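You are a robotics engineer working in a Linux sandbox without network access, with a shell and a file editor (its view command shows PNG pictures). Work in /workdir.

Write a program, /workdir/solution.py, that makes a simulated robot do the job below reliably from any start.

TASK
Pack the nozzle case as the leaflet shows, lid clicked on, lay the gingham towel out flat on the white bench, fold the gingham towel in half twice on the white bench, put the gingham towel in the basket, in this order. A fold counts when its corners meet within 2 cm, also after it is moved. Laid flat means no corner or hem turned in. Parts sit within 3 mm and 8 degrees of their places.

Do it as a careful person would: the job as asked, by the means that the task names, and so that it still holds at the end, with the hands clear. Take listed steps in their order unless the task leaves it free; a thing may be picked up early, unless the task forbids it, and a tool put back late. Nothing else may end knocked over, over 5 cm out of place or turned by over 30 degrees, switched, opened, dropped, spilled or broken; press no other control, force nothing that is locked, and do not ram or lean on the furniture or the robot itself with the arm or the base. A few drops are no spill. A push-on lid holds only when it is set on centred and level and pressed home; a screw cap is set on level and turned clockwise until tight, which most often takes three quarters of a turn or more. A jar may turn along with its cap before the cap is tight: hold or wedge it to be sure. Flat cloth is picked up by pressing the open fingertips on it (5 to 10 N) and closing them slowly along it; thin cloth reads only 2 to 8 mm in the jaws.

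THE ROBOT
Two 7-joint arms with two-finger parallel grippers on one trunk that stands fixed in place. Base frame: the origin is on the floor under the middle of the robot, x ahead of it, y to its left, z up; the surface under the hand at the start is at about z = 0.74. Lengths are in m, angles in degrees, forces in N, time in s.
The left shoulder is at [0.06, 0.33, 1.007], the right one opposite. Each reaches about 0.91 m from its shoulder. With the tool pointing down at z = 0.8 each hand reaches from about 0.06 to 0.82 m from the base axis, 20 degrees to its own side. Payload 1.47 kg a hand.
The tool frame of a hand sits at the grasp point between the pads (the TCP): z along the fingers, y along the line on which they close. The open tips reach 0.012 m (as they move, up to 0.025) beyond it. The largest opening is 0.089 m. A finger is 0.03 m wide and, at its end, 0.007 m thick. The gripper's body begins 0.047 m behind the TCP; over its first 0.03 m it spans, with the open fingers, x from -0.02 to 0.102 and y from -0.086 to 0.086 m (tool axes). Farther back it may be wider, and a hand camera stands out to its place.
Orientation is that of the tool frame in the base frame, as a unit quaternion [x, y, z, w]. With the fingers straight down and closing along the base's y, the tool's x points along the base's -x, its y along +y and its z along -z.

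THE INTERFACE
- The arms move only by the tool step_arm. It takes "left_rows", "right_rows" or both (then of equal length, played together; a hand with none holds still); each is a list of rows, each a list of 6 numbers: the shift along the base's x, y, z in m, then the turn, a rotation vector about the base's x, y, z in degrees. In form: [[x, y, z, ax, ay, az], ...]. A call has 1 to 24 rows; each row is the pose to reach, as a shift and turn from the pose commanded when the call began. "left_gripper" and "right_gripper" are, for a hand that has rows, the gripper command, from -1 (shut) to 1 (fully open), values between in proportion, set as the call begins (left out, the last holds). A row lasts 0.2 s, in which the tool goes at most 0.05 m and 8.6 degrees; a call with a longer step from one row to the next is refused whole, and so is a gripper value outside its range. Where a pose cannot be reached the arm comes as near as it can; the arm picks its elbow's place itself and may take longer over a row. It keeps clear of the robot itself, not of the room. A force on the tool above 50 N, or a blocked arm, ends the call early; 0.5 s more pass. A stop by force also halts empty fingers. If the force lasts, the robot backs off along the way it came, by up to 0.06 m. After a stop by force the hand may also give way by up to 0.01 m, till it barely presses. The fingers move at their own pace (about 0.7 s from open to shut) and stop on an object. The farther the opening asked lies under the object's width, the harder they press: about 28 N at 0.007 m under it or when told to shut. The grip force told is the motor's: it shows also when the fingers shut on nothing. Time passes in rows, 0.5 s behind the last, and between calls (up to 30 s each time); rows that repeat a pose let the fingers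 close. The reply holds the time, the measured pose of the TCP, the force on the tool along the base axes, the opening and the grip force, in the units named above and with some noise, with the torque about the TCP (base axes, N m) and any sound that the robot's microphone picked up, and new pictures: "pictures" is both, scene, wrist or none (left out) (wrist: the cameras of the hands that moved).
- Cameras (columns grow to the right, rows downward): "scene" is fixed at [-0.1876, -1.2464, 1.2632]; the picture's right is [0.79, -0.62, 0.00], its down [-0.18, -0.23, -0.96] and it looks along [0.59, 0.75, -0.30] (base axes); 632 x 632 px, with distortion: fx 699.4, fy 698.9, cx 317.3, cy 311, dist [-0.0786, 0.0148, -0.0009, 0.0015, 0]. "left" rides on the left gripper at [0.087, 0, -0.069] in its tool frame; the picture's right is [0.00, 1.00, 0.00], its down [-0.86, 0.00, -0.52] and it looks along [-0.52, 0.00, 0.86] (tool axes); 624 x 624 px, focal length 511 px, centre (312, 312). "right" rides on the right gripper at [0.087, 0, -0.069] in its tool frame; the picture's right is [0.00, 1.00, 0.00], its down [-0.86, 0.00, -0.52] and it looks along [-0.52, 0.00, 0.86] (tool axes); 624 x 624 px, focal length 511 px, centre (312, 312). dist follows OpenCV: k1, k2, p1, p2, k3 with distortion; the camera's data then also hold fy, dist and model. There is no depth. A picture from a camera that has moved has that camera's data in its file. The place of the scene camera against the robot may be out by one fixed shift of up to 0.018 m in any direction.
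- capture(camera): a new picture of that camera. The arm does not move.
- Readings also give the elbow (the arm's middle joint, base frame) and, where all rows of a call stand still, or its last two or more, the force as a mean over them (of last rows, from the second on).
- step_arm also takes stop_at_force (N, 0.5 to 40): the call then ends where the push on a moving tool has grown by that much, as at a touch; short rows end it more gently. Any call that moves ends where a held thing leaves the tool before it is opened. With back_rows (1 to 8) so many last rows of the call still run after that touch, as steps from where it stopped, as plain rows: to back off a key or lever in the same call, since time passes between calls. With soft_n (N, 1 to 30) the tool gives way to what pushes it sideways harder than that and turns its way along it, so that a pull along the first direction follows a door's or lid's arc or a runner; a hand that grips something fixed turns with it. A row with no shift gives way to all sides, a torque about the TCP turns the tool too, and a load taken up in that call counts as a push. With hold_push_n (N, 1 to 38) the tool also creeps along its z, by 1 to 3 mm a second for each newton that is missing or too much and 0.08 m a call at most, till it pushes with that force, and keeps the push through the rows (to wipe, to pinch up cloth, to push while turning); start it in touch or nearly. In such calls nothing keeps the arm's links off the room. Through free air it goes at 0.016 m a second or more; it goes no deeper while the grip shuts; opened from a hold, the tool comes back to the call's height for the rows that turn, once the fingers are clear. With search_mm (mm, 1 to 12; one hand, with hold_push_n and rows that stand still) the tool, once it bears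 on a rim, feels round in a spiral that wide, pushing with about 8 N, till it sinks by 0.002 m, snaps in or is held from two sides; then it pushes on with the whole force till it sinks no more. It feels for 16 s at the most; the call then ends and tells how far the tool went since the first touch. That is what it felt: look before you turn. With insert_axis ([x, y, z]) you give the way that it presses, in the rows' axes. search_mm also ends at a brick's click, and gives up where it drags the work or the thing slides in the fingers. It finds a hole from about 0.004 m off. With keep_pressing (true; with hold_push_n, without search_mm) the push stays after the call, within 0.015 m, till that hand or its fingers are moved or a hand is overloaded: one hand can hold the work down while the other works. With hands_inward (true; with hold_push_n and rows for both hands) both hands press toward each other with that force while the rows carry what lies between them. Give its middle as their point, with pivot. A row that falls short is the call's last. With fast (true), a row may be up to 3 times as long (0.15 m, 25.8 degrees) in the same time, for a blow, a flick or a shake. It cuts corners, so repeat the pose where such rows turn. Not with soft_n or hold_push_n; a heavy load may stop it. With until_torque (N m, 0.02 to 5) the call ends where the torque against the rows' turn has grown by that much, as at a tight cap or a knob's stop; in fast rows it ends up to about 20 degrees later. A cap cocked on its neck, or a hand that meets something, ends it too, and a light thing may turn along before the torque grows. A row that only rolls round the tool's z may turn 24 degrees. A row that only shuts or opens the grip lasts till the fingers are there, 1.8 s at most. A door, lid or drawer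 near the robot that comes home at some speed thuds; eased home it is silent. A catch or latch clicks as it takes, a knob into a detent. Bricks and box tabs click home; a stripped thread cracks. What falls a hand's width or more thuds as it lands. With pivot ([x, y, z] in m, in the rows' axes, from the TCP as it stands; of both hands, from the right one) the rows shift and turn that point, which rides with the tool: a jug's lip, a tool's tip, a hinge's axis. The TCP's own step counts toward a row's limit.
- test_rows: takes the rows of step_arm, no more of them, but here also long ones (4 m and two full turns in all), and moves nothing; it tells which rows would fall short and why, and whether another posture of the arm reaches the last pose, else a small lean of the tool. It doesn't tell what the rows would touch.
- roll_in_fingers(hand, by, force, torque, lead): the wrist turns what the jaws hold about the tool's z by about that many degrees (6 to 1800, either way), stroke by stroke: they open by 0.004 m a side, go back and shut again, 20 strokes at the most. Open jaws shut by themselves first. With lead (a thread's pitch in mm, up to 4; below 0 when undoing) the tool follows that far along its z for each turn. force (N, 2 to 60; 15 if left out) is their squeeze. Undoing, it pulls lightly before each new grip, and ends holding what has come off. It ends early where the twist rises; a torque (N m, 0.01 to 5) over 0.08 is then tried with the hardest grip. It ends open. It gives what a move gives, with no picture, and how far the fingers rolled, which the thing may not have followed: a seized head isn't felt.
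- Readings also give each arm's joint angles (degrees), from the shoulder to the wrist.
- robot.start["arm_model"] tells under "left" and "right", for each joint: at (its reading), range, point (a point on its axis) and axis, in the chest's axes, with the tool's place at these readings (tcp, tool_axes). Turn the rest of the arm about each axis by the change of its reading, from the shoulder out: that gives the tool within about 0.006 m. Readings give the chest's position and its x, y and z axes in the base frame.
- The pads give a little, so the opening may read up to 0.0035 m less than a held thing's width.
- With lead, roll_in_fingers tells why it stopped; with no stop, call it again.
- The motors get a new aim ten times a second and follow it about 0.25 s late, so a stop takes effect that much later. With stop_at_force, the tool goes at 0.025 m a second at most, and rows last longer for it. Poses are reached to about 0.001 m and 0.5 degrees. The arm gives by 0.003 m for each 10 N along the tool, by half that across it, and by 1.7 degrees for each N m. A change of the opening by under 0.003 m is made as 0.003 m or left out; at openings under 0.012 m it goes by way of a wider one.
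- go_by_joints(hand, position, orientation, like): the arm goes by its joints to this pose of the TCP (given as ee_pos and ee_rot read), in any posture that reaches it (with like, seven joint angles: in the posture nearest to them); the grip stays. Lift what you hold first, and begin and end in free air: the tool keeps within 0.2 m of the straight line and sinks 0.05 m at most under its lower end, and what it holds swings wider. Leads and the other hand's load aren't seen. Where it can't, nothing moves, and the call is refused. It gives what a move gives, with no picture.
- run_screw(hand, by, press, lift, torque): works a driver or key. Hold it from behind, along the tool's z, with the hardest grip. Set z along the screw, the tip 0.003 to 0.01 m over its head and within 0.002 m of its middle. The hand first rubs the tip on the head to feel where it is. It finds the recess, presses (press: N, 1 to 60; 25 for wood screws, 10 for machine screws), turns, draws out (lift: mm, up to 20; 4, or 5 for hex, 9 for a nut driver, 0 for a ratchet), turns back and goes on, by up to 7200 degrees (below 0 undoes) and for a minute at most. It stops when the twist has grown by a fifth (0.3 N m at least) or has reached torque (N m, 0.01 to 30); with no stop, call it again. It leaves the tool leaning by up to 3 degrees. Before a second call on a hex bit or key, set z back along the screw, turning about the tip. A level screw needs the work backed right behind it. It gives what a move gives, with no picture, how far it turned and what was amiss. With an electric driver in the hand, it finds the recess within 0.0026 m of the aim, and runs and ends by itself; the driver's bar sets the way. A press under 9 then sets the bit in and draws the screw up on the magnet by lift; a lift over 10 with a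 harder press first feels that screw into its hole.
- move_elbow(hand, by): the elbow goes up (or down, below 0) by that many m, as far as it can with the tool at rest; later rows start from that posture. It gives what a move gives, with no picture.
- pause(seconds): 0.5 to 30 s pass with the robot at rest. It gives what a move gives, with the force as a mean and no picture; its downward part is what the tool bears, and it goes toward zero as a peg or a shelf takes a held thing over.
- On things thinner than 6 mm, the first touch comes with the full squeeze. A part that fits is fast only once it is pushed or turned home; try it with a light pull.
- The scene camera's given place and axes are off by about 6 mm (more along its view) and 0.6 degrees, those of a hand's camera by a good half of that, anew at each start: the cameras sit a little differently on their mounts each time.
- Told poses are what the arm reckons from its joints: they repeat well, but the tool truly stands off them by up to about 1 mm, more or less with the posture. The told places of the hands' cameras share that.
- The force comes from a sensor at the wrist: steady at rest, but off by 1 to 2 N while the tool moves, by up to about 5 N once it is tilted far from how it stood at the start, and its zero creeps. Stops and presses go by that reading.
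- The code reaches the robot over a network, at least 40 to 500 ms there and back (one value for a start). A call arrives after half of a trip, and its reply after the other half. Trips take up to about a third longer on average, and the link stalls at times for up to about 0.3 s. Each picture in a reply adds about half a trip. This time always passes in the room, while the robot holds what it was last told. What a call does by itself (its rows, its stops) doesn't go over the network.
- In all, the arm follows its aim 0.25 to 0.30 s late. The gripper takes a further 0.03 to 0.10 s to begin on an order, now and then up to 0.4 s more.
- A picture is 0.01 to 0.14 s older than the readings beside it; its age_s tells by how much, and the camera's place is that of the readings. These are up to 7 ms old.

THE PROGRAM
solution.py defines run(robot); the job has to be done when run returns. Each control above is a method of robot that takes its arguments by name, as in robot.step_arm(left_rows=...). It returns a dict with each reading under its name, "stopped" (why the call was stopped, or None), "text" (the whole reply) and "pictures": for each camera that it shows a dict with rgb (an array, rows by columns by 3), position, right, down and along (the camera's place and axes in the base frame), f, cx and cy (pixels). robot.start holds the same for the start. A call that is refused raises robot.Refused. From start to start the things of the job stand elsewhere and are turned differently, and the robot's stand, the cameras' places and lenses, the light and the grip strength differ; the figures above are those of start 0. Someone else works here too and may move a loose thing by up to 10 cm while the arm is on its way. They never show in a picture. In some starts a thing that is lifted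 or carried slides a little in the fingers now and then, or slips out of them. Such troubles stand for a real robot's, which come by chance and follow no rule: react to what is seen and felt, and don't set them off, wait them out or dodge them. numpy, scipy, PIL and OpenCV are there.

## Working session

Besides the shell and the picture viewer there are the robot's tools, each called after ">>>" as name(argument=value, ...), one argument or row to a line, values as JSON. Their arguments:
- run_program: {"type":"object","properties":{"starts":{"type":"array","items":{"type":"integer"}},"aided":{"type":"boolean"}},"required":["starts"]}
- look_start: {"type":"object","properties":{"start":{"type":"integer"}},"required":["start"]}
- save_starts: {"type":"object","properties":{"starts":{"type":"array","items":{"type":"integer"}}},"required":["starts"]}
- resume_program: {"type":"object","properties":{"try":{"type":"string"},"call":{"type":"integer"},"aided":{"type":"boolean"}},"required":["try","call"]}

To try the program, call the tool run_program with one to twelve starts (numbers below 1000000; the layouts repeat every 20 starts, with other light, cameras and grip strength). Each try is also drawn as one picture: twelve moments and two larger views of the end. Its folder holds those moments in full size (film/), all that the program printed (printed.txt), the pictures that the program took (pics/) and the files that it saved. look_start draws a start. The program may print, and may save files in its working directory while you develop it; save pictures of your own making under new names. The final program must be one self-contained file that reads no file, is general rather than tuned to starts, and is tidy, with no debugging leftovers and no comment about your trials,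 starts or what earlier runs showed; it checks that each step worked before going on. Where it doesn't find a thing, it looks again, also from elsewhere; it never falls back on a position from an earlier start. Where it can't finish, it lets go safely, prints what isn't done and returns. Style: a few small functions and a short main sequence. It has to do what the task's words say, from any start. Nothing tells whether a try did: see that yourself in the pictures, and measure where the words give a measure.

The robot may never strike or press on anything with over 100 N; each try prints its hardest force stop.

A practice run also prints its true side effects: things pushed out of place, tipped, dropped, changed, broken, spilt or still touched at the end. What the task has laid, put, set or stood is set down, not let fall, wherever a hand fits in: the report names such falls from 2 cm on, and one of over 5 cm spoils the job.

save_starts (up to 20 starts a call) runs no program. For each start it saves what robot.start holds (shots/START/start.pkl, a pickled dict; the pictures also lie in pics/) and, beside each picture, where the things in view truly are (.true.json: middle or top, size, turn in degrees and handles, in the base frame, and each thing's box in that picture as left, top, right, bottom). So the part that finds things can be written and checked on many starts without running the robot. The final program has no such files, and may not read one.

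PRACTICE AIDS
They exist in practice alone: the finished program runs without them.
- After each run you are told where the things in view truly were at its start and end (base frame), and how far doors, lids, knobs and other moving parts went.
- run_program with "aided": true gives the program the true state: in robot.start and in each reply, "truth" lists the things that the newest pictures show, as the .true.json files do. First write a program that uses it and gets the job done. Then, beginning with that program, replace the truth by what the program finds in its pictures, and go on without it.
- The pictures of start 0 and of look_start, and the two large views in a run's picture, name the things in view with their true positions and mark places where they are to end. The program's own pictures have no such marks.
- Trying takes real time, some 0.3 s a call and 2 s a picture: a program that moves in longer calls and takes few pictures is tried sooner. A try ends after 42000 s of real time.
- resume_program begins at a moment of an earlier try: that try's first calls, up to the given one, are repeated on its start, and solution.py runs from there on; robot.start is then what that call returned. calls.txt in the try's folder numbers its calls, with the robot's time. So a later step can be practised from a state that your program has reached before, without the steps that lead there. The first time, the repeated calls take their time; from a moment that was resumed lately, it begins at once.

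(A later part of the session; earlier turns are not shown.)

>>> run_program(
  starts=[412,413,414,415,416,417,418,419,420,421,422,423],
  aided=true,
)

```text
start 412: the program ran to its end; ended at 73 s after 38 calls; force stops 0; side effects: nz towel is still touched; picture: runs/014_start412/film.png
truly, at the start (base frame, m): nozzle case middle [0.605, -0.347, 0.76], turned -91.0 degrees; large piping nozzle middle [0.521, -0.281, 0.764], turned -91.0 degrees; large piping nozzle middle [0.455, -0.323, 0.764], turned -91.0 degrees; large piping nozzle middle [0.52, -0.367, 0.764], turned -91.0 degrees; large piping nozzle middle [0.454, -0.409, 0.764], turned -91.0 degrees; small piping nozzle middle [0.456, -0.28, 0.759], turned -91.0 degrees; small piping nozzle middle [0.52, -0.324, 0.759], turned -91.0 degrees; small piping nozzle middle [0.455, -0.366, 0.759], turned -91.0 degrees; small piping nozzle middle [0.519, -0.41, 0.759], turned -91.0 degrees; nozzle case lid middle [0.69, -0.348, 0.769], turned -91.0 degrees; gingham towel middle [0.554, -0.027, 0.762], its own corners [[0.541, -0.002, 0.741], [0.623, -0.15, 0.745], [0.474, -0.132, 0.741], [0.517, 0.143, 0.761]], 21% lying open; white bench top [0.696, -0.005, 0.74], turned -90.0 degrees; basket top [0.534, 0.402, 0.745], turned -83.0 degrees; draining tray middle [0.565, -0.346, 0.744], turned -91.0 degrees
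truly, at the end (base frame, m): nozzle case middle [0.605, -0.347, 0.76], turned -91.0 degrees; large piping nozzle middle [0.521, -0.281, 0.764], turned -91.0 degrees; large piping nozzle middle [0.52, -0.367, 0.764], turned -91.0 degrees; large piping nozzle middle [0.454, -0.409, 0.764], turned -91.0 degrees; small piping nozzle middle [0.456, -0.28, 0.759], turned -91.0 degrees; small piping nozzle middle [0.52, -0.324, 0.759], turned -91.0 degrees; small piping nozzle middle [0.519, -0.41, 0.759], turned -91.0 degrees; nozzle case lid middle [0.69, -0.348, 0.769], turned -91.0 degrees; gingham towel middle [0.541, -0.018, 0.753], its own corners [[0.693, 0.217, 0.741], [0.627, -0.197, 0.741], [0.424, -0.204, 0.806], [0.413, 0.2, 0.812]], 86% lying open; white bench top [0.696, -0.005, 0.74], turned -90.0 degrees; basket top [0.534, 0.402, 0.745], turned -83.0 degrees; draining tray middle [0.565, -0.346, 0.744], turned -91.0 degrees; basket middle [0.534, 0.402, 0.762], turned -83.0 degrees
setback stopped in row 3 (left hand): the held thing left the tool; the commanded pose i

start 413: the program ran to its end; ended at 68 s after 30 calls; force stops 0; side effects: none; picture: runs/014_start413/film.png
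truly, at the start (base frame, m): nozzle case middle [0.453, -0.385, 0.76], turned -93.0 degrees; large piping nozzle middle [0.372, -0.316, 0.764], turned -93.0 degrees; large piping nozzle middle [0.305, -0.355, 0.764], turned -93.0 degrees; large piping nozzle middle [0.367, -0.402, 0.764], turned -93.0 degrees; large piping nozzle middle [0.3, -0.441, 0.764], turned -93.0 degrees; small piping nozzle middle [0.307, -0.312, 0.759], turned -93.0 degrees; small piping nozzle middle [0.37, -0.359, 0.759], turned -93.0 degrees; small piping nozzle middle [0.302, -0.398, 0.759], turned -93.0 degrees; small piping nozzle middle [0.365, -0.445, 0.759], turned -93.0 degrees; nozzle case lid middle [0.538, -0.39, 0.769], turned -93.0 degrees; gingham towel middle [0.404, -0.027, 0.762], its own corners [[0.391, -0.002, 0.741], [0.473, -0.15, 0.745], [0.324, -0.132, 0.741], [0.367, 0.143, 0.761]], 21% lying open; white bench top [0.546, -0.005, 0.74], turned -90.0 degrees; nozzle leaflet middle [0.716, -0.041, 0.873], turned -84.0 degrees; draining tray middle [0.413, -0.383, 0.744], turned -93.0 degrees
truly, at the end (base frame, m): nozzle case middle [0.453, -0.385, 0.76], turned -93.0 degrees; large piping nozzle middle [0.372, -0.316, 0.764], turned -93.0 degrees; large piping nozzle middle [0.305, -0.355, 0.764], turned -93.0 degrees; large piping nozzle middle [0.367, -0.402, 0.764], turned -93.0 degrees; large piping nozzle middle [0.3, -0.441, 0.764], turned -93.0 degrees; small piping nozzle middle [0.307, -0.312, 0.759], turned -93.0 degrees; small piping nozzle middle [0.37, -0.359, 0.759], turned -93.0 degrees; small piping nozzle middle [0.302, -0.398, 0.759], turned -93.0 degrees; small piping nozzle middle [0.365, -0.445, 0.759], turned -93.0 degrees; nozzle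 case lid middle [0.538, -0.39, 0.769], turned -93.0 degrees; gingham towel middle [0.452, 0.178, 0.754], its own corners [[0.553, 0.209, 0.752], [0.423, 0.076, 0.741], [0.577, 0.036, 0.745], [0.254, 0.204, 0.741]], 31% lying open; white bench top [0.546, -0.005, 0.74], turned -90.0 degrees; basket middle [0.399, 0.371, 0.762], turned -89.0 degrees; nozzle leaflet middle [0.716, -0.041, 0.873], turned -84.0 degrees
setback a pose was out of reach

start 414: the program ran to its end; ended at 113 s after 57 calls; force stops 0; side effects: nz towel is still touched; picture: runs/014_start414/film.png
truly, at the start (base frame, m): nozzle case middle [0.651, -0.28, 0.76], turned -90.0 degrees; large piping nozzle middle [0.566, -0.216, 0.764], turned -90.0 degrees; large piping nozzle middle [0.501, -0.259, 0.764], turned -90.0 degrees; large piping nozzle middle [0.566, -0.302, 0.764], turned -90.0 degrees; large piping nozzle middle [0.501, -0.345, 0.764], turned -90.0 degrees; small piping nozzle middle [0.501, -0.216, 0.759], turned -90.0 degrees; small piping nozzle middle [0.566, -0.259, 0.759], turned -90.0 degrees; small piping nozzle middle [0.501, -0.302, 0.759], turned -90.0 degrees; small piping nozzle middle [0.566, -0.345, 0.759], turned -90.0 degrees; nozzle case lid middle [0.736, -0.28, 0.769], turned -90.0 degrees; gingham towel middle [0.604, 0.073, 0.762], its own corners [[0.591, 0.097, 0.741], [0.673, -0.05, 0.745], [0.524, -0.032, 0.741], [0.567, 0.243, 0.761]], 21% lying open; white bench top [0.746, 0.095, 0.74], turned -90.0 degrees; draining tray middle [0.611, -0.28, 0.744], turned -90.0 degrees
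truly, at the end (base frame, m): nozzle case middle [0.651, -0.28, 0.76], turned -90.0 degrees; large piping nozzle middle [0.566, -0.216, 0.764], turned -90.0 degrees; large piping nozzle middle [0.501, -0.259, 0.764], turned -90.0 degrees; large piping nozzle middle [0.566, -0.302, 0.764], turned -90.0 degrees; large piping nozzle middle [0.501, -0.345, 0.764], turned -90.0 degrees; small piping nozzle middle [0.501, -0.216, 0.759], turned -90.0 degrees; small piping nozzle middle [0.566, -0.259, 0.759], turned -90.0 degrees; small piping nozzle middle [0.501, -0.302, 0.759], turned -90.0 degrees; small piping nozzle middle [0.566, -0.345, 0.759], turned -90.0 degrees; nozzle case lid middle [0.736, -0.28, 0.769], turned -90.0 degrees; gingham towel middle [0.58, 0.089, 0.742], its own corners [[0.427, 0.327, 0.741], [0.441, -0.139, 0.758], [0.724, -0.151, 0.741], [0.734, 0.322, 0.753]], 95% lying open; white bench top [0.746, 0.095, 0.74], turned -90.0 degrees; basket top [0.591, 0.497, 0.745], turned -88.0 degrees; draining tray middle [0.611, -0.28, 0.744], turned -90.0 degrees; basket middle [0.591, 0.497, 0.762], turned -88.0 degrees; purple t-shirt middle [0.925, 0.514, 0.776], its own corners (two of the hem, then the upper outer ends) [[0.937, 0.435, 0.745], [0.923, 0.507, 0.745], [1.02, 0.569, 0.745], [0.853, 0.454, 0.745]], the middle of its top edge [0.943, 0.6, 0.749], 20% lying open
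setback missed the towel

start 415: the program ran to its end; ended at 28 s after 18 calls; force stops 0; side effects: nz towel is still touched; picture: runs/014_start415/film.png
truly, at the start (base frame, m): nozzle case middle [0.501, -0.28, 0.76], turned -90.0 degrees; large piping nozzle middle [0.416, -0.216, 0.764], turned -90.0 degrees; large piping nozzle middle [0.351, -0.259, 0.764], turned -90.0 degrees; large piping nozzle middle [0.416, -0.302, 0.764], turned -90.0 degrees; large piping nozzle middle [0.351, -0.345, 0.764], turned -90.0 degrees; small piping nozzle middle [0.351, -0.216, 0.759], turned -90.0 degrees; small piping nozzle middle [0.416, -0.259, 0.759], turned -90.0 degrees; small piping nozzle middle [0.351, -0.302, 0.759], turned -90.0 degrees; small piping nozzle middle [0.416, -0.345, 0.759], turned -90.0 degrees; nozzle case lid middle [0.586, -0.28, 0.769], turned -90.0 degrees; gingham towel middle [0.454, 0.073, 0.762], its own corners [[0.441, 0.097, 0.741], [0.523, -0.05, 0.745], [0.374, -0.032, 0.741], [0.417, 0.243, 0.761]], 21% lying open; white bench top [0.596, 0.095, 0.74], turned -90.0 degrees; basket top [0.471, 0.496, 0.745], turned -87.0 degrees; draining tray middle [0.461, -0.28, 0.744], turned -90.0 degrees; nozzle leaflet middle [0.813, 0.062, 0.873], turned -88.0 degrees; basket middle [0.471, 0.496, 0.762], turned -87.0 degrees
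truly, at the end (base frame, m): nozzle case middle [0.501, -0.28, 0.76], turned -90.0 degrees; large piping nozzle middle [0.416, -0.216, 0.764], turned -90.0 degrees; large piping nozzle middle [0.351, -0.259, 0.764], turned -90.0 degrees; large piping nozzle middle [0.416, -0.302, 0.764], turned -90.0 degrees; large piping nozzle middle [0.351, -0.345, 0.764], turned -90.0 degrees; small piping nozzle middle [0.351, -0.216, 0.759], turned -90.0 degrees; small piping nozzle middle [0.416, -0.259, 0.759], turned -90.0 degrees; small piping nozzle middle [0.351, -0.302, 0.759], turned -90.0 degrees; small piping nozzle middle [0.416, -0.345, 0.759], turned -90.0 degrees; nozzle case lid middle [0.586, -0.28, 0.769], turned -90.0 degrees; gingham towel middle [0.452, 0.071, 0.761], its own corners [[0.441, 0.097, 0.741], [0.523, -0.05, 0.744], [0.377, -0.012, 0.74], [0.416, 0.234, 0.761]], 21% lying open; white bench top [0.596, 0.095, 0.74], turned -90.0 degrees; basket middle [0.471, 0.496, 0.762], turned -87.0 degrees; draining tray middle [0.461, -0.28, 0.744], turned -90.0 degrees; nozzle leaflet middle [0.813, 0.062, 0.873], turned -88.0 degrees; purple t-shirt middle [0.784, 0.48, 0.776], its own corners (two of the hem, then the upper outer ends) [[0.785, 0.401, 0.745], [0.781, 0.473, 0.745], [0.886, 0.523, 0.745], [0.705, 0.43, 0.745]], the middle of its top edge [0.813, 0.563, 0.749], 20% lying open
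setback missed the towel

start 416: the program ran to its end; ended at 81 s after 43 calls; force stops 0; side effects: nz tray is still touched; nz towel is still touched; picture: runs/014_start416/film.png
truly, at the start (base frame, m): nozzle case middle [0.601, -0.38, 0.76], turned -90.0 degrees; large piping nozzle middle [0.516, -0.315, 0.764], turned -90.0 degrees; large piping nozzle middle [0.451, -0.358, 0.764], turned -90.0 degrees; large piping nozzle middle [0.516, -0.401, 0.764], turned -90.0 degrees; large piping nozzle middle [0.451, -0.444, 0.764], turned -90.0 degrees; small piping nozzle middle [0.451, -0.315, 0.759], turned -90.0 degrees; small piping nozzle middle [0.516, -0.358, 0.759], turned -90.0 degrees; small piping nozzle middle [0.451, -0.401, 0.759], turned -90.0 degrees; small piping nozzle middle [0.516, -0.444, 0.759], turned -90.0 degrees; nozzle case lid middle [0.686, -0.38, 0.769], turned -90.0 degrees; gingham towel middle [0.554, -0.027, 0.762], its own corners [[0.541, -0.002, 0.741], [0.623, -0.15, 0.745], [0.474, -0.132, 0.741], [0.517, 0.143, 0.761]], 21% lying open; white bench top [0.696, -0.005, 0.74], turned -90.0 degrees; draining tray middle [0.561, -0.38, 0.744], turned -90.0 degrees
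truly, at the end (base frame, m): nozzle case middle [0.597, -0.381, 0.76], turned -89.0 degrees; large piping nozzle middle [0.51, -0.319, 0.764], turned -89.0 degrees; large piping nozzle middle [0.447, -0.363, 0.764], turned -89.0 degrees; large piping nozzle middle [0.513, -0.405, 0.764], turned -89.0 degrees; large piping nozzle middle [0.449, -0.449, 0.764], turned -89.0 degrees; small piping nozzle middle [0.445, -0.32, 0.759], turned -89.0 degrees; small piping nozzle middle [0.512, -0.362, 0.759], turned -89.0 degrees; small piping nozzle middle [0.448, -0.406, 0.759], turned -89.0 degrees; small piping nozzle middle [0.514, -0.448, 0.759], turned -89.0 degrees; nozzle case lid middle [0.682, -0.379, 0.769], turned -89.0 degrees; gingham towel middle [0.544, -0.082, 0.742], its own corners [[0.671, 0.171, 0.741], [0.714, -0.283, 0.741], [0.422, -0.247, 0.741], [0.389, 0.127, 0.741]], 90% lying open; white bench top [0.696, -0.005, 0.74], turned -90.0 degrees; basket top [0.541, 0.351, 0.745], turned -99.0 degrees; draining tray middle [0.558, -0.382, 0.744], turned -89.0 degrees; basket middle [0.541, 0.351, 0.762], turned -99.0 degrees
setback missed the towel

start 417: the program ran to its end; ended at 194 s after 106 calls; force stops 0; side effects: none; picture: runs/014_start417/film.png
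truly, at the start (base frame, m): nozzle case middle [0.552, -0.269, 0.76], turned -89.0 degrees; large piping nozzle middle [0.466, -0.206, 0.764], turned -89.0 degrees; large piping nozzle middle [0.402, -0.25, 0.764], turned -89.0 degrees; large piping nozzle middle [0.467, -0.292, 0.764], turned -89.0 degrees; large piping nozzle middle [0.403, -0.336, 0.764], turned -89.0 degrees; small piping nozzle middle [0.401, -0.207, 0.759], turned -89.0 degrees; small piping nozzle middle [0.467, -0.249, 0.759], turned -89.0 degrees; small piping nozzle middle [0.402, -0.293, 0.759], turned -89.0 degrees; small piping nozzle middle [0.468, -0.335, 0.759], turned -89.0 degrees; nozzle case lid middle [0.637, -0.268, 0.769], turned -89.0 degrees; gingham towel middle [0.504, 0.073, 0.762], its own corners [[0.491, 0.097, 0.741], [0.573, -0.05, 0.745], [0.424, -0.032, 0.741], [0.467, 0.243, 0.761]], 21% lying open; white bench top [0.646, 0.095, 0.74], turned -90.0 degrees; basket top [0.499, 0.455, 0.745], turned -88.0 degrees; draining tray middle [0.512, -0.27, 0.744], turned -89.0 degrees; basket middle [0.499, 0.455, 0.762], turned -88.0 degrees; nozzle leaflet middle [0.86, 0.108, 0.873], turned -93.0 degrees
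truly, at the end (base frame, m): nozzle case middle [0.555, -0.28, 0.76], turned -85.0 degrees; large piping nozzle middle [0.465, -0.222, 0.764], turned -85.0 degrees; large piping nozzle middle [0.404, -0.27, 0.764], turned -85.0 degrees; large piping nozzle middle [0.472, -0.308, 0.764], turned -85.0 degrees; large piping nozzle middle [0.411, -0.356, 0.764], turned -85.0 degrees; small piping nozzle middle [0.401, -0.227, 0.759], turned -85.0 degrees; small piping nozzle middle [0.469, -0.265, 0.759], turned -85.0 degrees; small piping nozzle middle [0.407, -0.313, 0.759], turned -85.0 degrees; small piping nozzle middle [0.476, -0.351, 0.759], turned -85.0 degrees; nozzle case lid middle [0.64, -0.273, 0.769], turned -85.0 degrees; gingham towel middle [0.474, 0.46, 0.758], its own corners [[0.398, 0.413, 0.746], [0.379, 0.46, 0.747], [0.407, 0.366, 0.746], [0.414, 0.408, 0.752]], 29% lying open; white bench top [0.646, 0.095, 0.74], turned -90.0 degrees; basket top [0.499, 0.455, 0.745], turned -88.0 degrees; draining tray middle [0.515, -0.283, 0.744], turned -85.0 degrees; basket middle [0.499, 0.455, 0.762], turned -88.0 degrees
done 194.4

start 418: the program ran to its end; ended at 161 s after 90 calls; force stops 0; side effects: nz towel is still touched; picture: runs/014_start418/film.png
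truly, at the start (base frame, m): nozzle case middle [0.45, -0.24, 0.76], turned -89.0 degrees; large piping nozzle middle [0.365, -0.176, 0.764], turned -89.0 degrees; large piping nozzle middle [0.3, -0.22, 0.764], turned -89.0 degrees; large piping nozzle middle [0.366, -0.262, 0.764], turned -89.0 degrees; large piping nozzle middle [0.301, -0.306, 0.764], turned -89.0 degrees; small piping nozzle middle [0.3, -0.177, 0.759], turned -89.0 degrees; small piping nozzle middle [0.365, -0.219, 0.759], turned -89.0 degrees; small piping nozzle middle [0.301, -0.263, 0.759], turned -89.0 degrees; small piping nozzle middle [0.366, -0.305, 0.759], turned -89.0 degrees; nozzle case lid middle [0.535, -0.239, 0.769], turned -89.0 degrees; gingham towel middle [0.404, 0.123, 0.762], its own corners [[0.391, 0.147, 0.741], [0.473, 0.0, 0.745], [0.324, 0.018, 0.741], [0.367, 0.293, 0.761]], 21% lying open; white bench top [0.546, 0.145, 0.74], turned -90.0 degrees; draining tray middle [0.41, -0.24, 0.744], turned -89.0 degrees; nozzle leaflet middle [0.714, 0.114, 0.873], turned -99.0 degrees
truly, at the end (base frame, m): nozzle case middle [0.45, -0.24, 0.76], turned -89.0 degrees; large piping nozzle middle [0.365, -0.176, 0.764], turned -89.0 degrees; large piping nozzle middle [0.3, -0.22, 0.764], turned -89.0 degrees; large piping nozzle middle [0.366, -0.262, 0.764], turned -89.0 degrees; large piping nozzle middle [0.301, -0.306, 0.764], turned -89.0 degrees; small piping nozzle middle [0.3, -0.177, 0.759], turned -89.0 degrees; small piping nozzle middle [0.365, -0.219, 0.759], turned -89.0 degrees; small piping nozzle middle [0.301, -0.263, 0.759], turned -89.0 degrees; small piping nozzle middle [0.366, -0.305, 0.759], turned -89.0 degrees; nozzle case lid middle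 [0.535, -0.239, 0.769], turned -89.0 degrees; gingham towel middle [0.376, 0.115, 0.741], its own corners [[0.519, 0.36, 0.741], [0.523, -0.113, 0.741], [0.241, -0.13, 0.747], [0.218, 0.344, 0.741]], 94% lying open; draining tray middle [0.41, -0.24, 0.744], turned -89.0 degrees; basket middle [0.413, 0.528, 0.762], turned -89.0 degrees; nozzle leaflet middle [0.714, 0.114, 0.873], turned -99.0 degrees
setback missed the towel

start 419: the program ran to its end; ended at 160 s after 92 calls; force stops 0; side effects: nz towel is still touched; picture: runs/014_start419/film.png
truly, at the start (base frame, m): nozzle case middle [0.5, -0.282, 0.76], turned -89.0 degrees; large piping nozzle middle [0.414, -0.219, 0.764], turned -89.0 degrees; large piping nozzle middle [0.35, -0.263, 0.764], turned -89.0 degrees; large piping nozzle middle [0.416, -0.305, 0.764], turned -89.0 degrees; large piping nozzle middle [0.352, -0.349, 0.764], turned -89.0 degrees; small piping nozzle middle [0.349, -0.22, 0.759], turned -89.0 degrees; small piping nozzle middle [0.415, -0.262, 0.759], turned -89.0 degrees; small piping nozzle middle [0.351, -0.306, 0.759], turned -89.0 degrees; small piping nozzle middle [0.417, -0.348, 0.759], turned -89.0 degrees; nozzle case lid middle [0.585, -0.281, 0.769], turned -89.0 degrees; gingham towel middle [0.454, 0.073, 0.762], its own corners [[0.441, 0.097, 0.741], [0.523, -0.05, 0.745], [0.374, -0.032, 0.741], [0.417, 0.243, 0.761]], 21% lying open; white bench top [0.596, 0.095, 0.74], turned -90.0 degrees; basket top [0.451, 0.504, 0.745], turned -91.0 degrees; draining tray middle [0.46, -0.283, 0.744], turned -89.0 degrees; nozzle leaflet middle [0.786, 0.125, 0.873], turned -101.0 degrees
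truly, at the end (base frame, m): nozzle case middle [0.5, -0.282, 0.76], turned -89.0 degrees; large piping nozzle middle [0.35, -0.263, 0.764], turned -89.0 degrees; small piping nozzle middle [0.349, -0.22, 0.759], turned -89.0 degrees; nozzle case lid middle [0.585, -0.281, 0.769], turned -89.0 degrees; gingham towel middle [0.43, 0.105, 0.742], its own corners [[0.29, 0.349, 0.741], [0.285, -0.126, 0.752], [0.566, -0.135, 0.742], [0.573, 0.335, 0.757]], 93% lying open; white bench top [0.596, 0.095, 0.74], turned -90.0 degrees; basket top [0.451, 0.504, 0.745], turned -91.0 degrees; draining tray middle [0.46, -0.283, 0.744], turned -89.0 degrees; basket middle [0.451, 0.504, 0.762], turned -91.0 degrees; purple t-shirt middle [0.763, 0.534, 0.776], its own corners (two of the hem, then the upper outer ends) [[0.772, 0.455, 0.745], [0.761, 0.527, 0.745], [0.861, 0.586, 0.745], [0.689, 0.477, 0.745]], the middle of its top edge [0.785, 0.619, 0.749], 21% lying open; washing tub middle [0.774, 0.532, 0.782], turned 2.0 degrees; nozzle leaflet middle [0.786, 0.125, 0.873], turned -101.0 degrees
setback missed the towel

start 420: the program ran to its end; ended at 136 s after 78 calls; force stops 0; side effects: nz towel is still touched; picture: runs/014_start420/film.png
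truly, at the start (base frame, m): nozzle case middle [0.501, -0.333, 0.76], turned -76.0 degrees; large piping nozzle middle [0.403, -0.29, 0.764], turned -76.0 degrees; large piping nozzle middle [0.35, -0.348, 0.764], turned -76.0 degrees; large piping nozzle middle [0.424, -0.374, 0.764], turned -76.0 degrees; large piping nozzle middle [0.371, -0.431, 0.764], turned -76.0 degrees; small piping nozzle middle [0.34, -0.306, 0.759], turned -76.0 degrees; small piping nozzle middle [0.413, -0.332, 0.759], turned -76.0 degrees; small piping nozzle middle [0.361, -0.39, 0.759], turned -76.0 degrees; small piping nozzle middle [0.434, -0.416, 0.759], turned -76.0 degrees; nozzle case lid middle [0.584, -0.312, 0.769], turned -76.0 degrees; gingham towel middle [0.454, 0.023, 0.762], its own corners [[0.441, 0.048, 0.741], [0.523, -0.1, 0.745], [0.374, -0.082, 0.741], [0.417, 0.193, 0.761]], 21% lying open; white bench top [0.596, 0.045, 0.74], turned -90.0 degrees; basket top [0.434, 0.471, 0.745], turned -93.0 degrees; draining tray middle [0.462, -0.342, 0.744], turned -76.0 degrees; nozzle leaflet middle [0.783, 0.086, 0.873], turned -85.0 degrees
truly, at the end (base frame, m): nozzle case middle [0.501, -0.333, 0.76], turned -76.0 degrees; large piping nozzle middle [0.403, -0.29, 0.764], turned -76.0 degrees; large piping nozzle middle [0.35, -0.348, 0.764], turned -76.0 degrees; large piping nozzle middle [0.424, -0.374, 0.764], turned -76.0 degrees; large piping nozzle middle [0.371, -0.431, 0.764], turned -76.0 degrees; small piping nozzle middle [0.34, -0.306, 0.759], turned -76.0 degrees; small piping nozzle middle [0.413, -0.332, 0.759], turned -76.0 degrees; small piping nozzle middle [0.361, -0.39, 0.759], turned -76.0 degrees; small piping nozzle middle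 [0.434, -0.416, 0.759], turned -76.0 degrees; nozzle case lid middle [0.584, -0.312, 0.769], turned -76.0 degrees; gingham towel middle [0.414, 0.044, 0.743], its own corners [[0.296, 0.298, 0.741], [0.259, -0.138, 0.741], [0.545, -0.205, 0.746], [0.577, 0.262, 0.756]], 88% lying open; white bench top [0.596, 0.045, 0.74], turned -90.0 degrees; basket top [0.434, 0.471, 0.745], turned -93.0 degrees; draining tray middle [0.462, -0.342, 0.744], turned -76.0 degrees; basket middle [0.434, 0.471, 0.762], turned -93.0 degrees; nozzle leaflet middle [0.783, 0.086, 0.873], turned -85.0 degrees
setback missed the towel

start 421: the program ran to its end; ended at 25 s after 14 calls; force stops 0; side effects: nz towel is still touched; picture: runs/014_start421/film.png
truly, at the start (base frame, m): nozzle case middle [0.554, -0.339, 0.76], turned -91.0 degrees; large piping nozzle middle [0.471, -0.272, 0.764], turned -91.0 degrees; large piping nozzle middle [0.405, -0.314, 0.764], turned -91.0 degrees; large piping nozzle middle [0.469, -0.358, 0.764], turned -91.0 degrees; large piping nozzle middle [0.402, -0.4, 0.764], turned -91.0 degrees; small piping nozzle middle [0.406, -0.271, 0.759], turned -91.0 degrees; small piping nozzle middle [0.47, -0.315, 0.759], turned -91.0 degrees; small piping nozzle middle [0.404, -0.357, 0.759], turned -91.0 degrees; small piping nozzle middle [0.467, -0.401, 0.759], turned -91.0 degrees; nozzle case lid middle [0.639, -0.341, 0.769], turned -91.0 degrees; gingham towel middle [0.504, 0.023, 0.762], its own corners [[0.491, 0.047, 0.741], [0.573, -0.1, 0.745], [0.424, -0.082, 0.741], [0.467, 0.193, 0.761]], 21% lying open; white bench top [0.646, 0.045, 0.74], turned -90.0 degrees; basket top [0.504, 0.457, 0.745], turned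 -90.0 degrees; draining tray middle [0.514, -0.338, 0.744], turned -91.0 degrees; nozzle leaflet middle [0.842, 0.038, 0.873], turned -80.0 degrees
truly, at the end (base frame, m): nozzle case middle [0.554, -0.339, 0.76], turned -91.0 degrees; large piping nozzle middle [0.471, -0.272, 0.764], turned -91.0 degrees; large piping nozzle middle [0.405, -0.314, 0.764], turned -91.0 degrees; large piping nozzle middle [0.469, -0.358, 0.764], turned -91.0 degrees; large piping nozzle middle [0.402, -0.4, 0.764], turned -91.0 degrees; small piping nozzle middle [0.406, -0.271, 0.759], turned -91.0 degrees; small piping nozzle middle [0.47, -0.315, 0.759], turned -91.0 degrees; small piping nozzle middle [0.404, -0.357, 0.759], turned -91.0 degrees; small piping nozzle middle [0.467, -0.401, 0.759], turned -91.0 degrees; nozzle case lid middle [0.639, -0.341, 0.769], turned -91.0 degrees; gingham towel middle [0.501, 0.019, 0.76], its own corners [[0.491, 0.047, 0.741], [0.573, -0.1, 0.745], [0.433, -0.102, 0.741], [0.464, 0.184, 0.76]], 22% lying open; white bench top [0.646, 0.045, 0.74], turned -90.0 degrees; draining tray middle [0.514, -0.338, 0.744], turned -91.0 degrees; basket middle [0.504, 0.457, 0.762], turned -90.0 degrees; nozzle leaflet middle [0.842, 0.038, 0.873], turned -80.0 degrees; purple t-shirt middle [0.803, 0.457, 0.776], its own corners (two of the hem, then the upper outer ends) [[0.81, 0.377, 0.745], [0.8, 0.45, 0.745], [0.901, 0.506, 0.745], [0.728, 0.401, 0.745]], the middle of its top edge [0.826, 0.541, 0.749], 21% lying open
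setback missed the towel

start 422: the program ran to its end; ended at 26 s after 16 calls; force stops 0; side effects: nz towel is still touched; picture: runs/014_start422/film.png
truly, at the start (base frame, m): nozzle case middle [0.555, -0.355, 0.76], turned -86.0 degrees; large piping nozzle middle [0.465, -0.297, 0.764], turned -86.0 degrees; large piping nozzle middle [0.403, -0.344, 0.764], turned -86.0 degrees; large piping nozzle middle [0.471, -0.382, 0.764], turned -86.0 degrees; large piping nozzle middle [0.41, -0.43, 0.764], turned -86.0 degrees; small piping nozzle middle [0.4, -0.301, 0.759], turned -86.0 degrees; small piping nozzle middle [0.468, -0.339, 0.759], turned -86.0 degrees; small piping nozzle middle [0.406, -0.387, 0.759], turned -86.0 degrees; small piping nozzle middle [0.474, -0.425, 0.759], turned -86.0 degrees; nozzle case lid middle [0.639, -0.349, 0.769], turned -86.0 degrees; gingham towel middle [0.504, 0.023, 0.762], its own corners [[0.491, 0.048, 0.741], [0.573, -0.1, 0.745], [0.424, -0.082, 0.741], [0.467, 0.193, 0.761]], 21% lying open; white bench top [0.646, 0.045, 0.74], turned -90.0 degrees; basket top [0.489, 0.397, 0.745], turned -79.0 degrees; draining tray middle [0.515, -0.358, 0.744], turned -86.0 degrees
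truly, at the end (base frame, m): nozzle case middle [0.555, -0.355, 0.76], turned -86.0 degrees; large piping nozzle middle [0.471, -0.382, 0.764], turned -86.0 degrees; small piping nozzle middle [0.468, -0.339, 0.759], turned -86.0 degrees; small piping nozzle middle [0.474, -0.425, 0.759], turned -86.0 degrees; nozzle case lid middle [0.639, -0.349, 0.769], turned -86.0 degrees; gingham towel middle [0.504, 0.024, 0.761], its own corners [[0.491, 0.048, 0.741], [0.573, -0.1, 0.745], [0.428, -0.071, 0.741], [0.466, 0.184, 0.761]], 21% lying open; white bench top [0.646, 0.045, 0.74], turned -90.0 degrees; basket middle [0.489, 0.397, 0.762], turned -79.0 degrees; draining tray middle [0.515, -0.358, 0.744], turned -86.0 degrees; nozzle leaflet middle [0.851, 0.082, 0.873], turned -89.0 degrees
setback missed the towel

start 423: the program ran to its end; ended at 36 s after 19 calls; force stops 0; side effects: nz towel is still touched; picture: runs/014_start423/film.png
truly, at the start (base frame, m): nozzle case middle [0.501, -0.38, 0.76], turned -90.0 degrees; large piping nozzle middle [0.416, -0.316, 0.764], turned -90.0 degrees; large piping nozzle middle [0.351, -0.359, 0.764], turned -90.0 degrees; large piping nozzle middle [0.416, -0.402, 0.764], turned -90.0 degrees; large piping nozzle middle [0.351, -0.445, 0.764], turned -90.0 degrees; small piping nozzle middle [0.351, -0.316, 0.759], turned -90.0 degrees; small piping nozzle middle [0.416, -0.359, 0.759], turned -90.0 degrees; small piping nozzle middle [0.351, -0.402, 0.759], turned -90.0 degrees; small piping nozzle middle [0.416, -0.445, 0.759], turned -90.0 degrees; nozzle case lid middle [0.586, -0.38, 0.769], turned -90.0 degrees; gingham towel middle [0.454, -0.027, 0.762], its own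 corners [[0.441, -0.003, 0.741], [0.523, -0.15, 0.745], [0.374, -0.132, 0.741], [0.417, 0.143, 0.761]], 21% lying open; white bench top [0.596, -0.005, 0.74], turned -90.0 degrees; draining tray middle [0.461, -0.38, 0.744], turned -90.0 degrees; nozzle leaflet middle [0.792, 0.028, 0.873], turned -95.0 degrees
truly, at the end (base frame, m): nozzle case middle [0.501, -0.38, 0.76], turned -90.0 degrees; large piping nozzle middle [0.416, -0.316, 0.764], turned -90.0 degrees; large piping nozzle middle [0.351, -0.359, 0.764], turned -90.0 degrees; large piping nozzle middle [0.416, -0.402, 0.764], turned -90.0 degrees; large piping nozzle middle [0.351, -0.445, 0.764], turned -90.0 degrees; small piping nozzle middle [0.351, -0.316, 0.759], turned -90.0 degrees; small piping nozzle middle [0.416, -0.359, 0.759], turned -90.0 degrees; small piping nozzle middle [0.351, -0.402, 0.759], turned -90.0 degrees; small piping nozzle middle [0.416, -0.445, 0.759], turned -90.0 degrees; nozzle case lid middle [0.586, -0.38, 0.769], turned -90.0 degrees; gingham towel middle [0.492, -0.217, 0.859], its own corners [[0.499, -0.123, 0.741], [0.522, -0.209, 0.799], [0.465, -0.217, 1.075], [0.41, -0.225, 0.741]], 9% lying open; white bench top [0.596, -0.005, 0.74], turned -90.0 degrees; draining tray middle [0.461, -0.38, 0.744], turned -90.0 degrees; basket middle [0.452, 0.423, 0.762], turned -82.0 degrees
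setback stopped in row 9 (left hand): the held thing left the tool; the commanded pose i
```

```bash
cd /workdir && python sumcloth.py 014
```

```text
412 (-9,-5|0.71) (1,-4|0.62) s1.5/4.8 g370 
   spread0 [410 299 413 310] [101 101 139 90] 0.929 T[412 244 421 312] z30 s7.8/5.9 STOP:(left hand): the held thing left the tool; the comma SETBACK stopped in row 3 (left hand): the held thing left th END max504 z85
413 (-9,-4|0.69) (-12,7|0.60) s1.6/1.2 g459 
   spread0 [9 356 190 305] [92 73 97 140] 0.313 T[364 159 186 299] z51 SETBACK a pose was out of reach END max364 z51
414 (-7,-2|0.70) (4,-3|0.59) s1.7/3.6 g372 
   spread0 [469 261 414 282] [90 97 129 76] 0.828 T[395 225 472 266] z40 s2.4/2.4 g446 
   spread1 [463 307 474 310] [97 88 92 81] 0.983 T[472 310 458 307] z18 s0.0/1.9 SETBACK missed the towel END max563 z18
415 (-6,-6|0.70) (-12,6|0.63) s1.5/0.0 SETBACK missed the towel END max304 z71
416 (-12,-5|0.70) (-12,3|0.58) s1.7/4.0 g370 
   spread0 [426 305 456 310] [99 104 95 90] 0.946 T[388 302 459 312] z23 
   wiped0 [426 311 441 313] [101 101 101 90] 0.917 T[387 296 445 314] z26 s2.7/0.0 SETBACK missed the towel END max523 z26
417 (-8,-3|0.69) (2,-4|0.58) s1.6/4.0 g370 
   spread0 [453 262 406 312] [88 98 97 83] 0.859 T[412 257 457 309] z30 s2.4/2.4 g451 
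   spread1 [475 292 472 310] [90 115 97 88] 0.994 T[471 308 473 307] z14 
   wiped1 [468 314 458 315] [90 95 88 88] 0.992 T[459 314 470 312] z14 s2.8/2.8 d[19 21 -15 -18] 
   fold1 [483 148 470 143] [72 83 99 99] 0.482 T[-16, 7, -13][-14, -3, 1] z31 s4.4/3.2 d[-17 19 18 -17] 
   fold2 [146 203 187 227] [117 95 106 88] 0.267 T[[10 12] [4 3] [-18 -25] [4 10]] max46 z28 s10.0 END max98 z45
418 (-9,-6|0.69) (2,-7|0.59) s1.6/6.4 g371 
   spread0 [417 301 466 311] [92 103 101 90] 0.952 T[420 309 470 312] z25 
   wiped0 [471 298 463 313] [95 90 99 90] 0.981 T[475 304 465 316] z12 s3.2/2.8 g450 
   spread1 [471 275 467 301] [95 90 125 92] 0.976 T[467 265 459 307] z17 s2.8/2.3 g445 
   spread2 [468 289 470 305] [97 81 101 90] 0.972 T[460 295 475 307] z25 
   wiped2 [472 307 462 310] [99 88 97 90] 0.987 T[470 312 465 313] z7 s0.0/2.3 SETBACK missed the towel END max563 z13
419 (-8,-6|0.71) (4,-9|0.60) s1.7/2.0 g371 
   spread0 [430 282 459 310] [99 108 140 88] 0.950 T[432 279 451 309] z25 s8.7/2.5 g418 
   spread1 [463 289 455 314] [92 119 108 85] 0.968 T[455 282 464 310] z17 
   wiped1 [464 302 457 315] [97 113 97 83] 0.979 T[456 300 466 310] z17 s2.5/6.4 g442 
   spread2 [460 307 468 310] [97 117 97 88] 0.993 T[467 305 465 305] z17 
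   wiped2 [474 302 465 317] [95 97 99 88] 0.995 T[464 308 474 312] z17 s0.0/0.8 SETBACK missed the towel END max557 z17
420 (-7,0|0.70) (7,1|0.60) s1.6/2.3 g372 
   spread0 [450 271 436 310] [88 139 75 77] 0.861 T[428 274 423 307] z34 s2.9/2.9 g434 
   spread1 [472 266 468 309] [81 134 86 83] 0.902 T[465 290 429 308] z25 s2.3/2.9 g452 
   spread2 [470 259 465 313] [88 134 85 83] 0.906 T[461 290 434 312] z18 s7.5/0.0 SETBACK missed the towel END max561 z18
421 (-9,-4|0.70) (2,-6|0.60) s1.5/0.0 SETBACK missed the towel END max305 z72
422 (-7,-5|0.69) (-9,3|0.66) s1.6/0.6 SETBACK missed the towel END max304 z71
423 (-10,-2|0.68) (3,-2|0.58) s1.2/2.4 STOP:(left hand): the held thing left the tool; the comma SETBACK stopped in row 9 (left hand): the held thing left th END max349 z365
```

```bash
cd /workdir && ls && ls src runs | head -80
```

```text
build.py
crop.py
dev.py
devhook.py
exp1.py
exp2.py
exp3.py
exp6.py
exp7.py
exp9.py
layouts.pkl
m_cloth.py
m_dry.py
m_noz.py
mont.py
parts
pics
runs
shots
solution.py
src
start0
sumcloth.py
sumlog.py
sumnoz.py
t_cal.py
t_cal2.py
t_case.py
t_held0.py
t_held1.py
t_held2.py
t_lid.py
t_noz0.py
t_noz1.py
t_noz2.py
t_noz3.py
t_r.py
t_r2.py
t_r3.py
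t_r4.py
t_see.py
t_see2.py
t_see3.py
t_see4.py
t_see5.py
v
runs:
002_start3
003_start3
003_start8
004_start0
004_start1
004_start103
004_start107
004_start114
004_start14
004_start17
004_start2
004_start3
005_start100
005_start101
005_start102
005_start103
005_start104
005_start105
005_start106
005_start107
005_start108
005_start109
005_start110
005_start111
007_start200
007_start201
007_start202
007_start203
007_start204
007_start205
007_start206
007_start207
007_start208
007_start209
007_start210
007_start211
008_start201
009_start209
010_start209
011_start201
012_start300
012_start301
012_start302
012_start303
012_start304
012_start305
012_start306
012_start307
012_start308
012_start309
012_start310
012_start311
013_start406
013_start413
013_start414
013_start416
013_start418
014_start412
014_start413
014_start414
014_start415
014_start416
014_start417
014_start418
014_start419
014_start420
014_start421
014_start422
014_start423

src:
a_head.py
b_arms.py
c_case.py
d_see.py
e_towel.py
```

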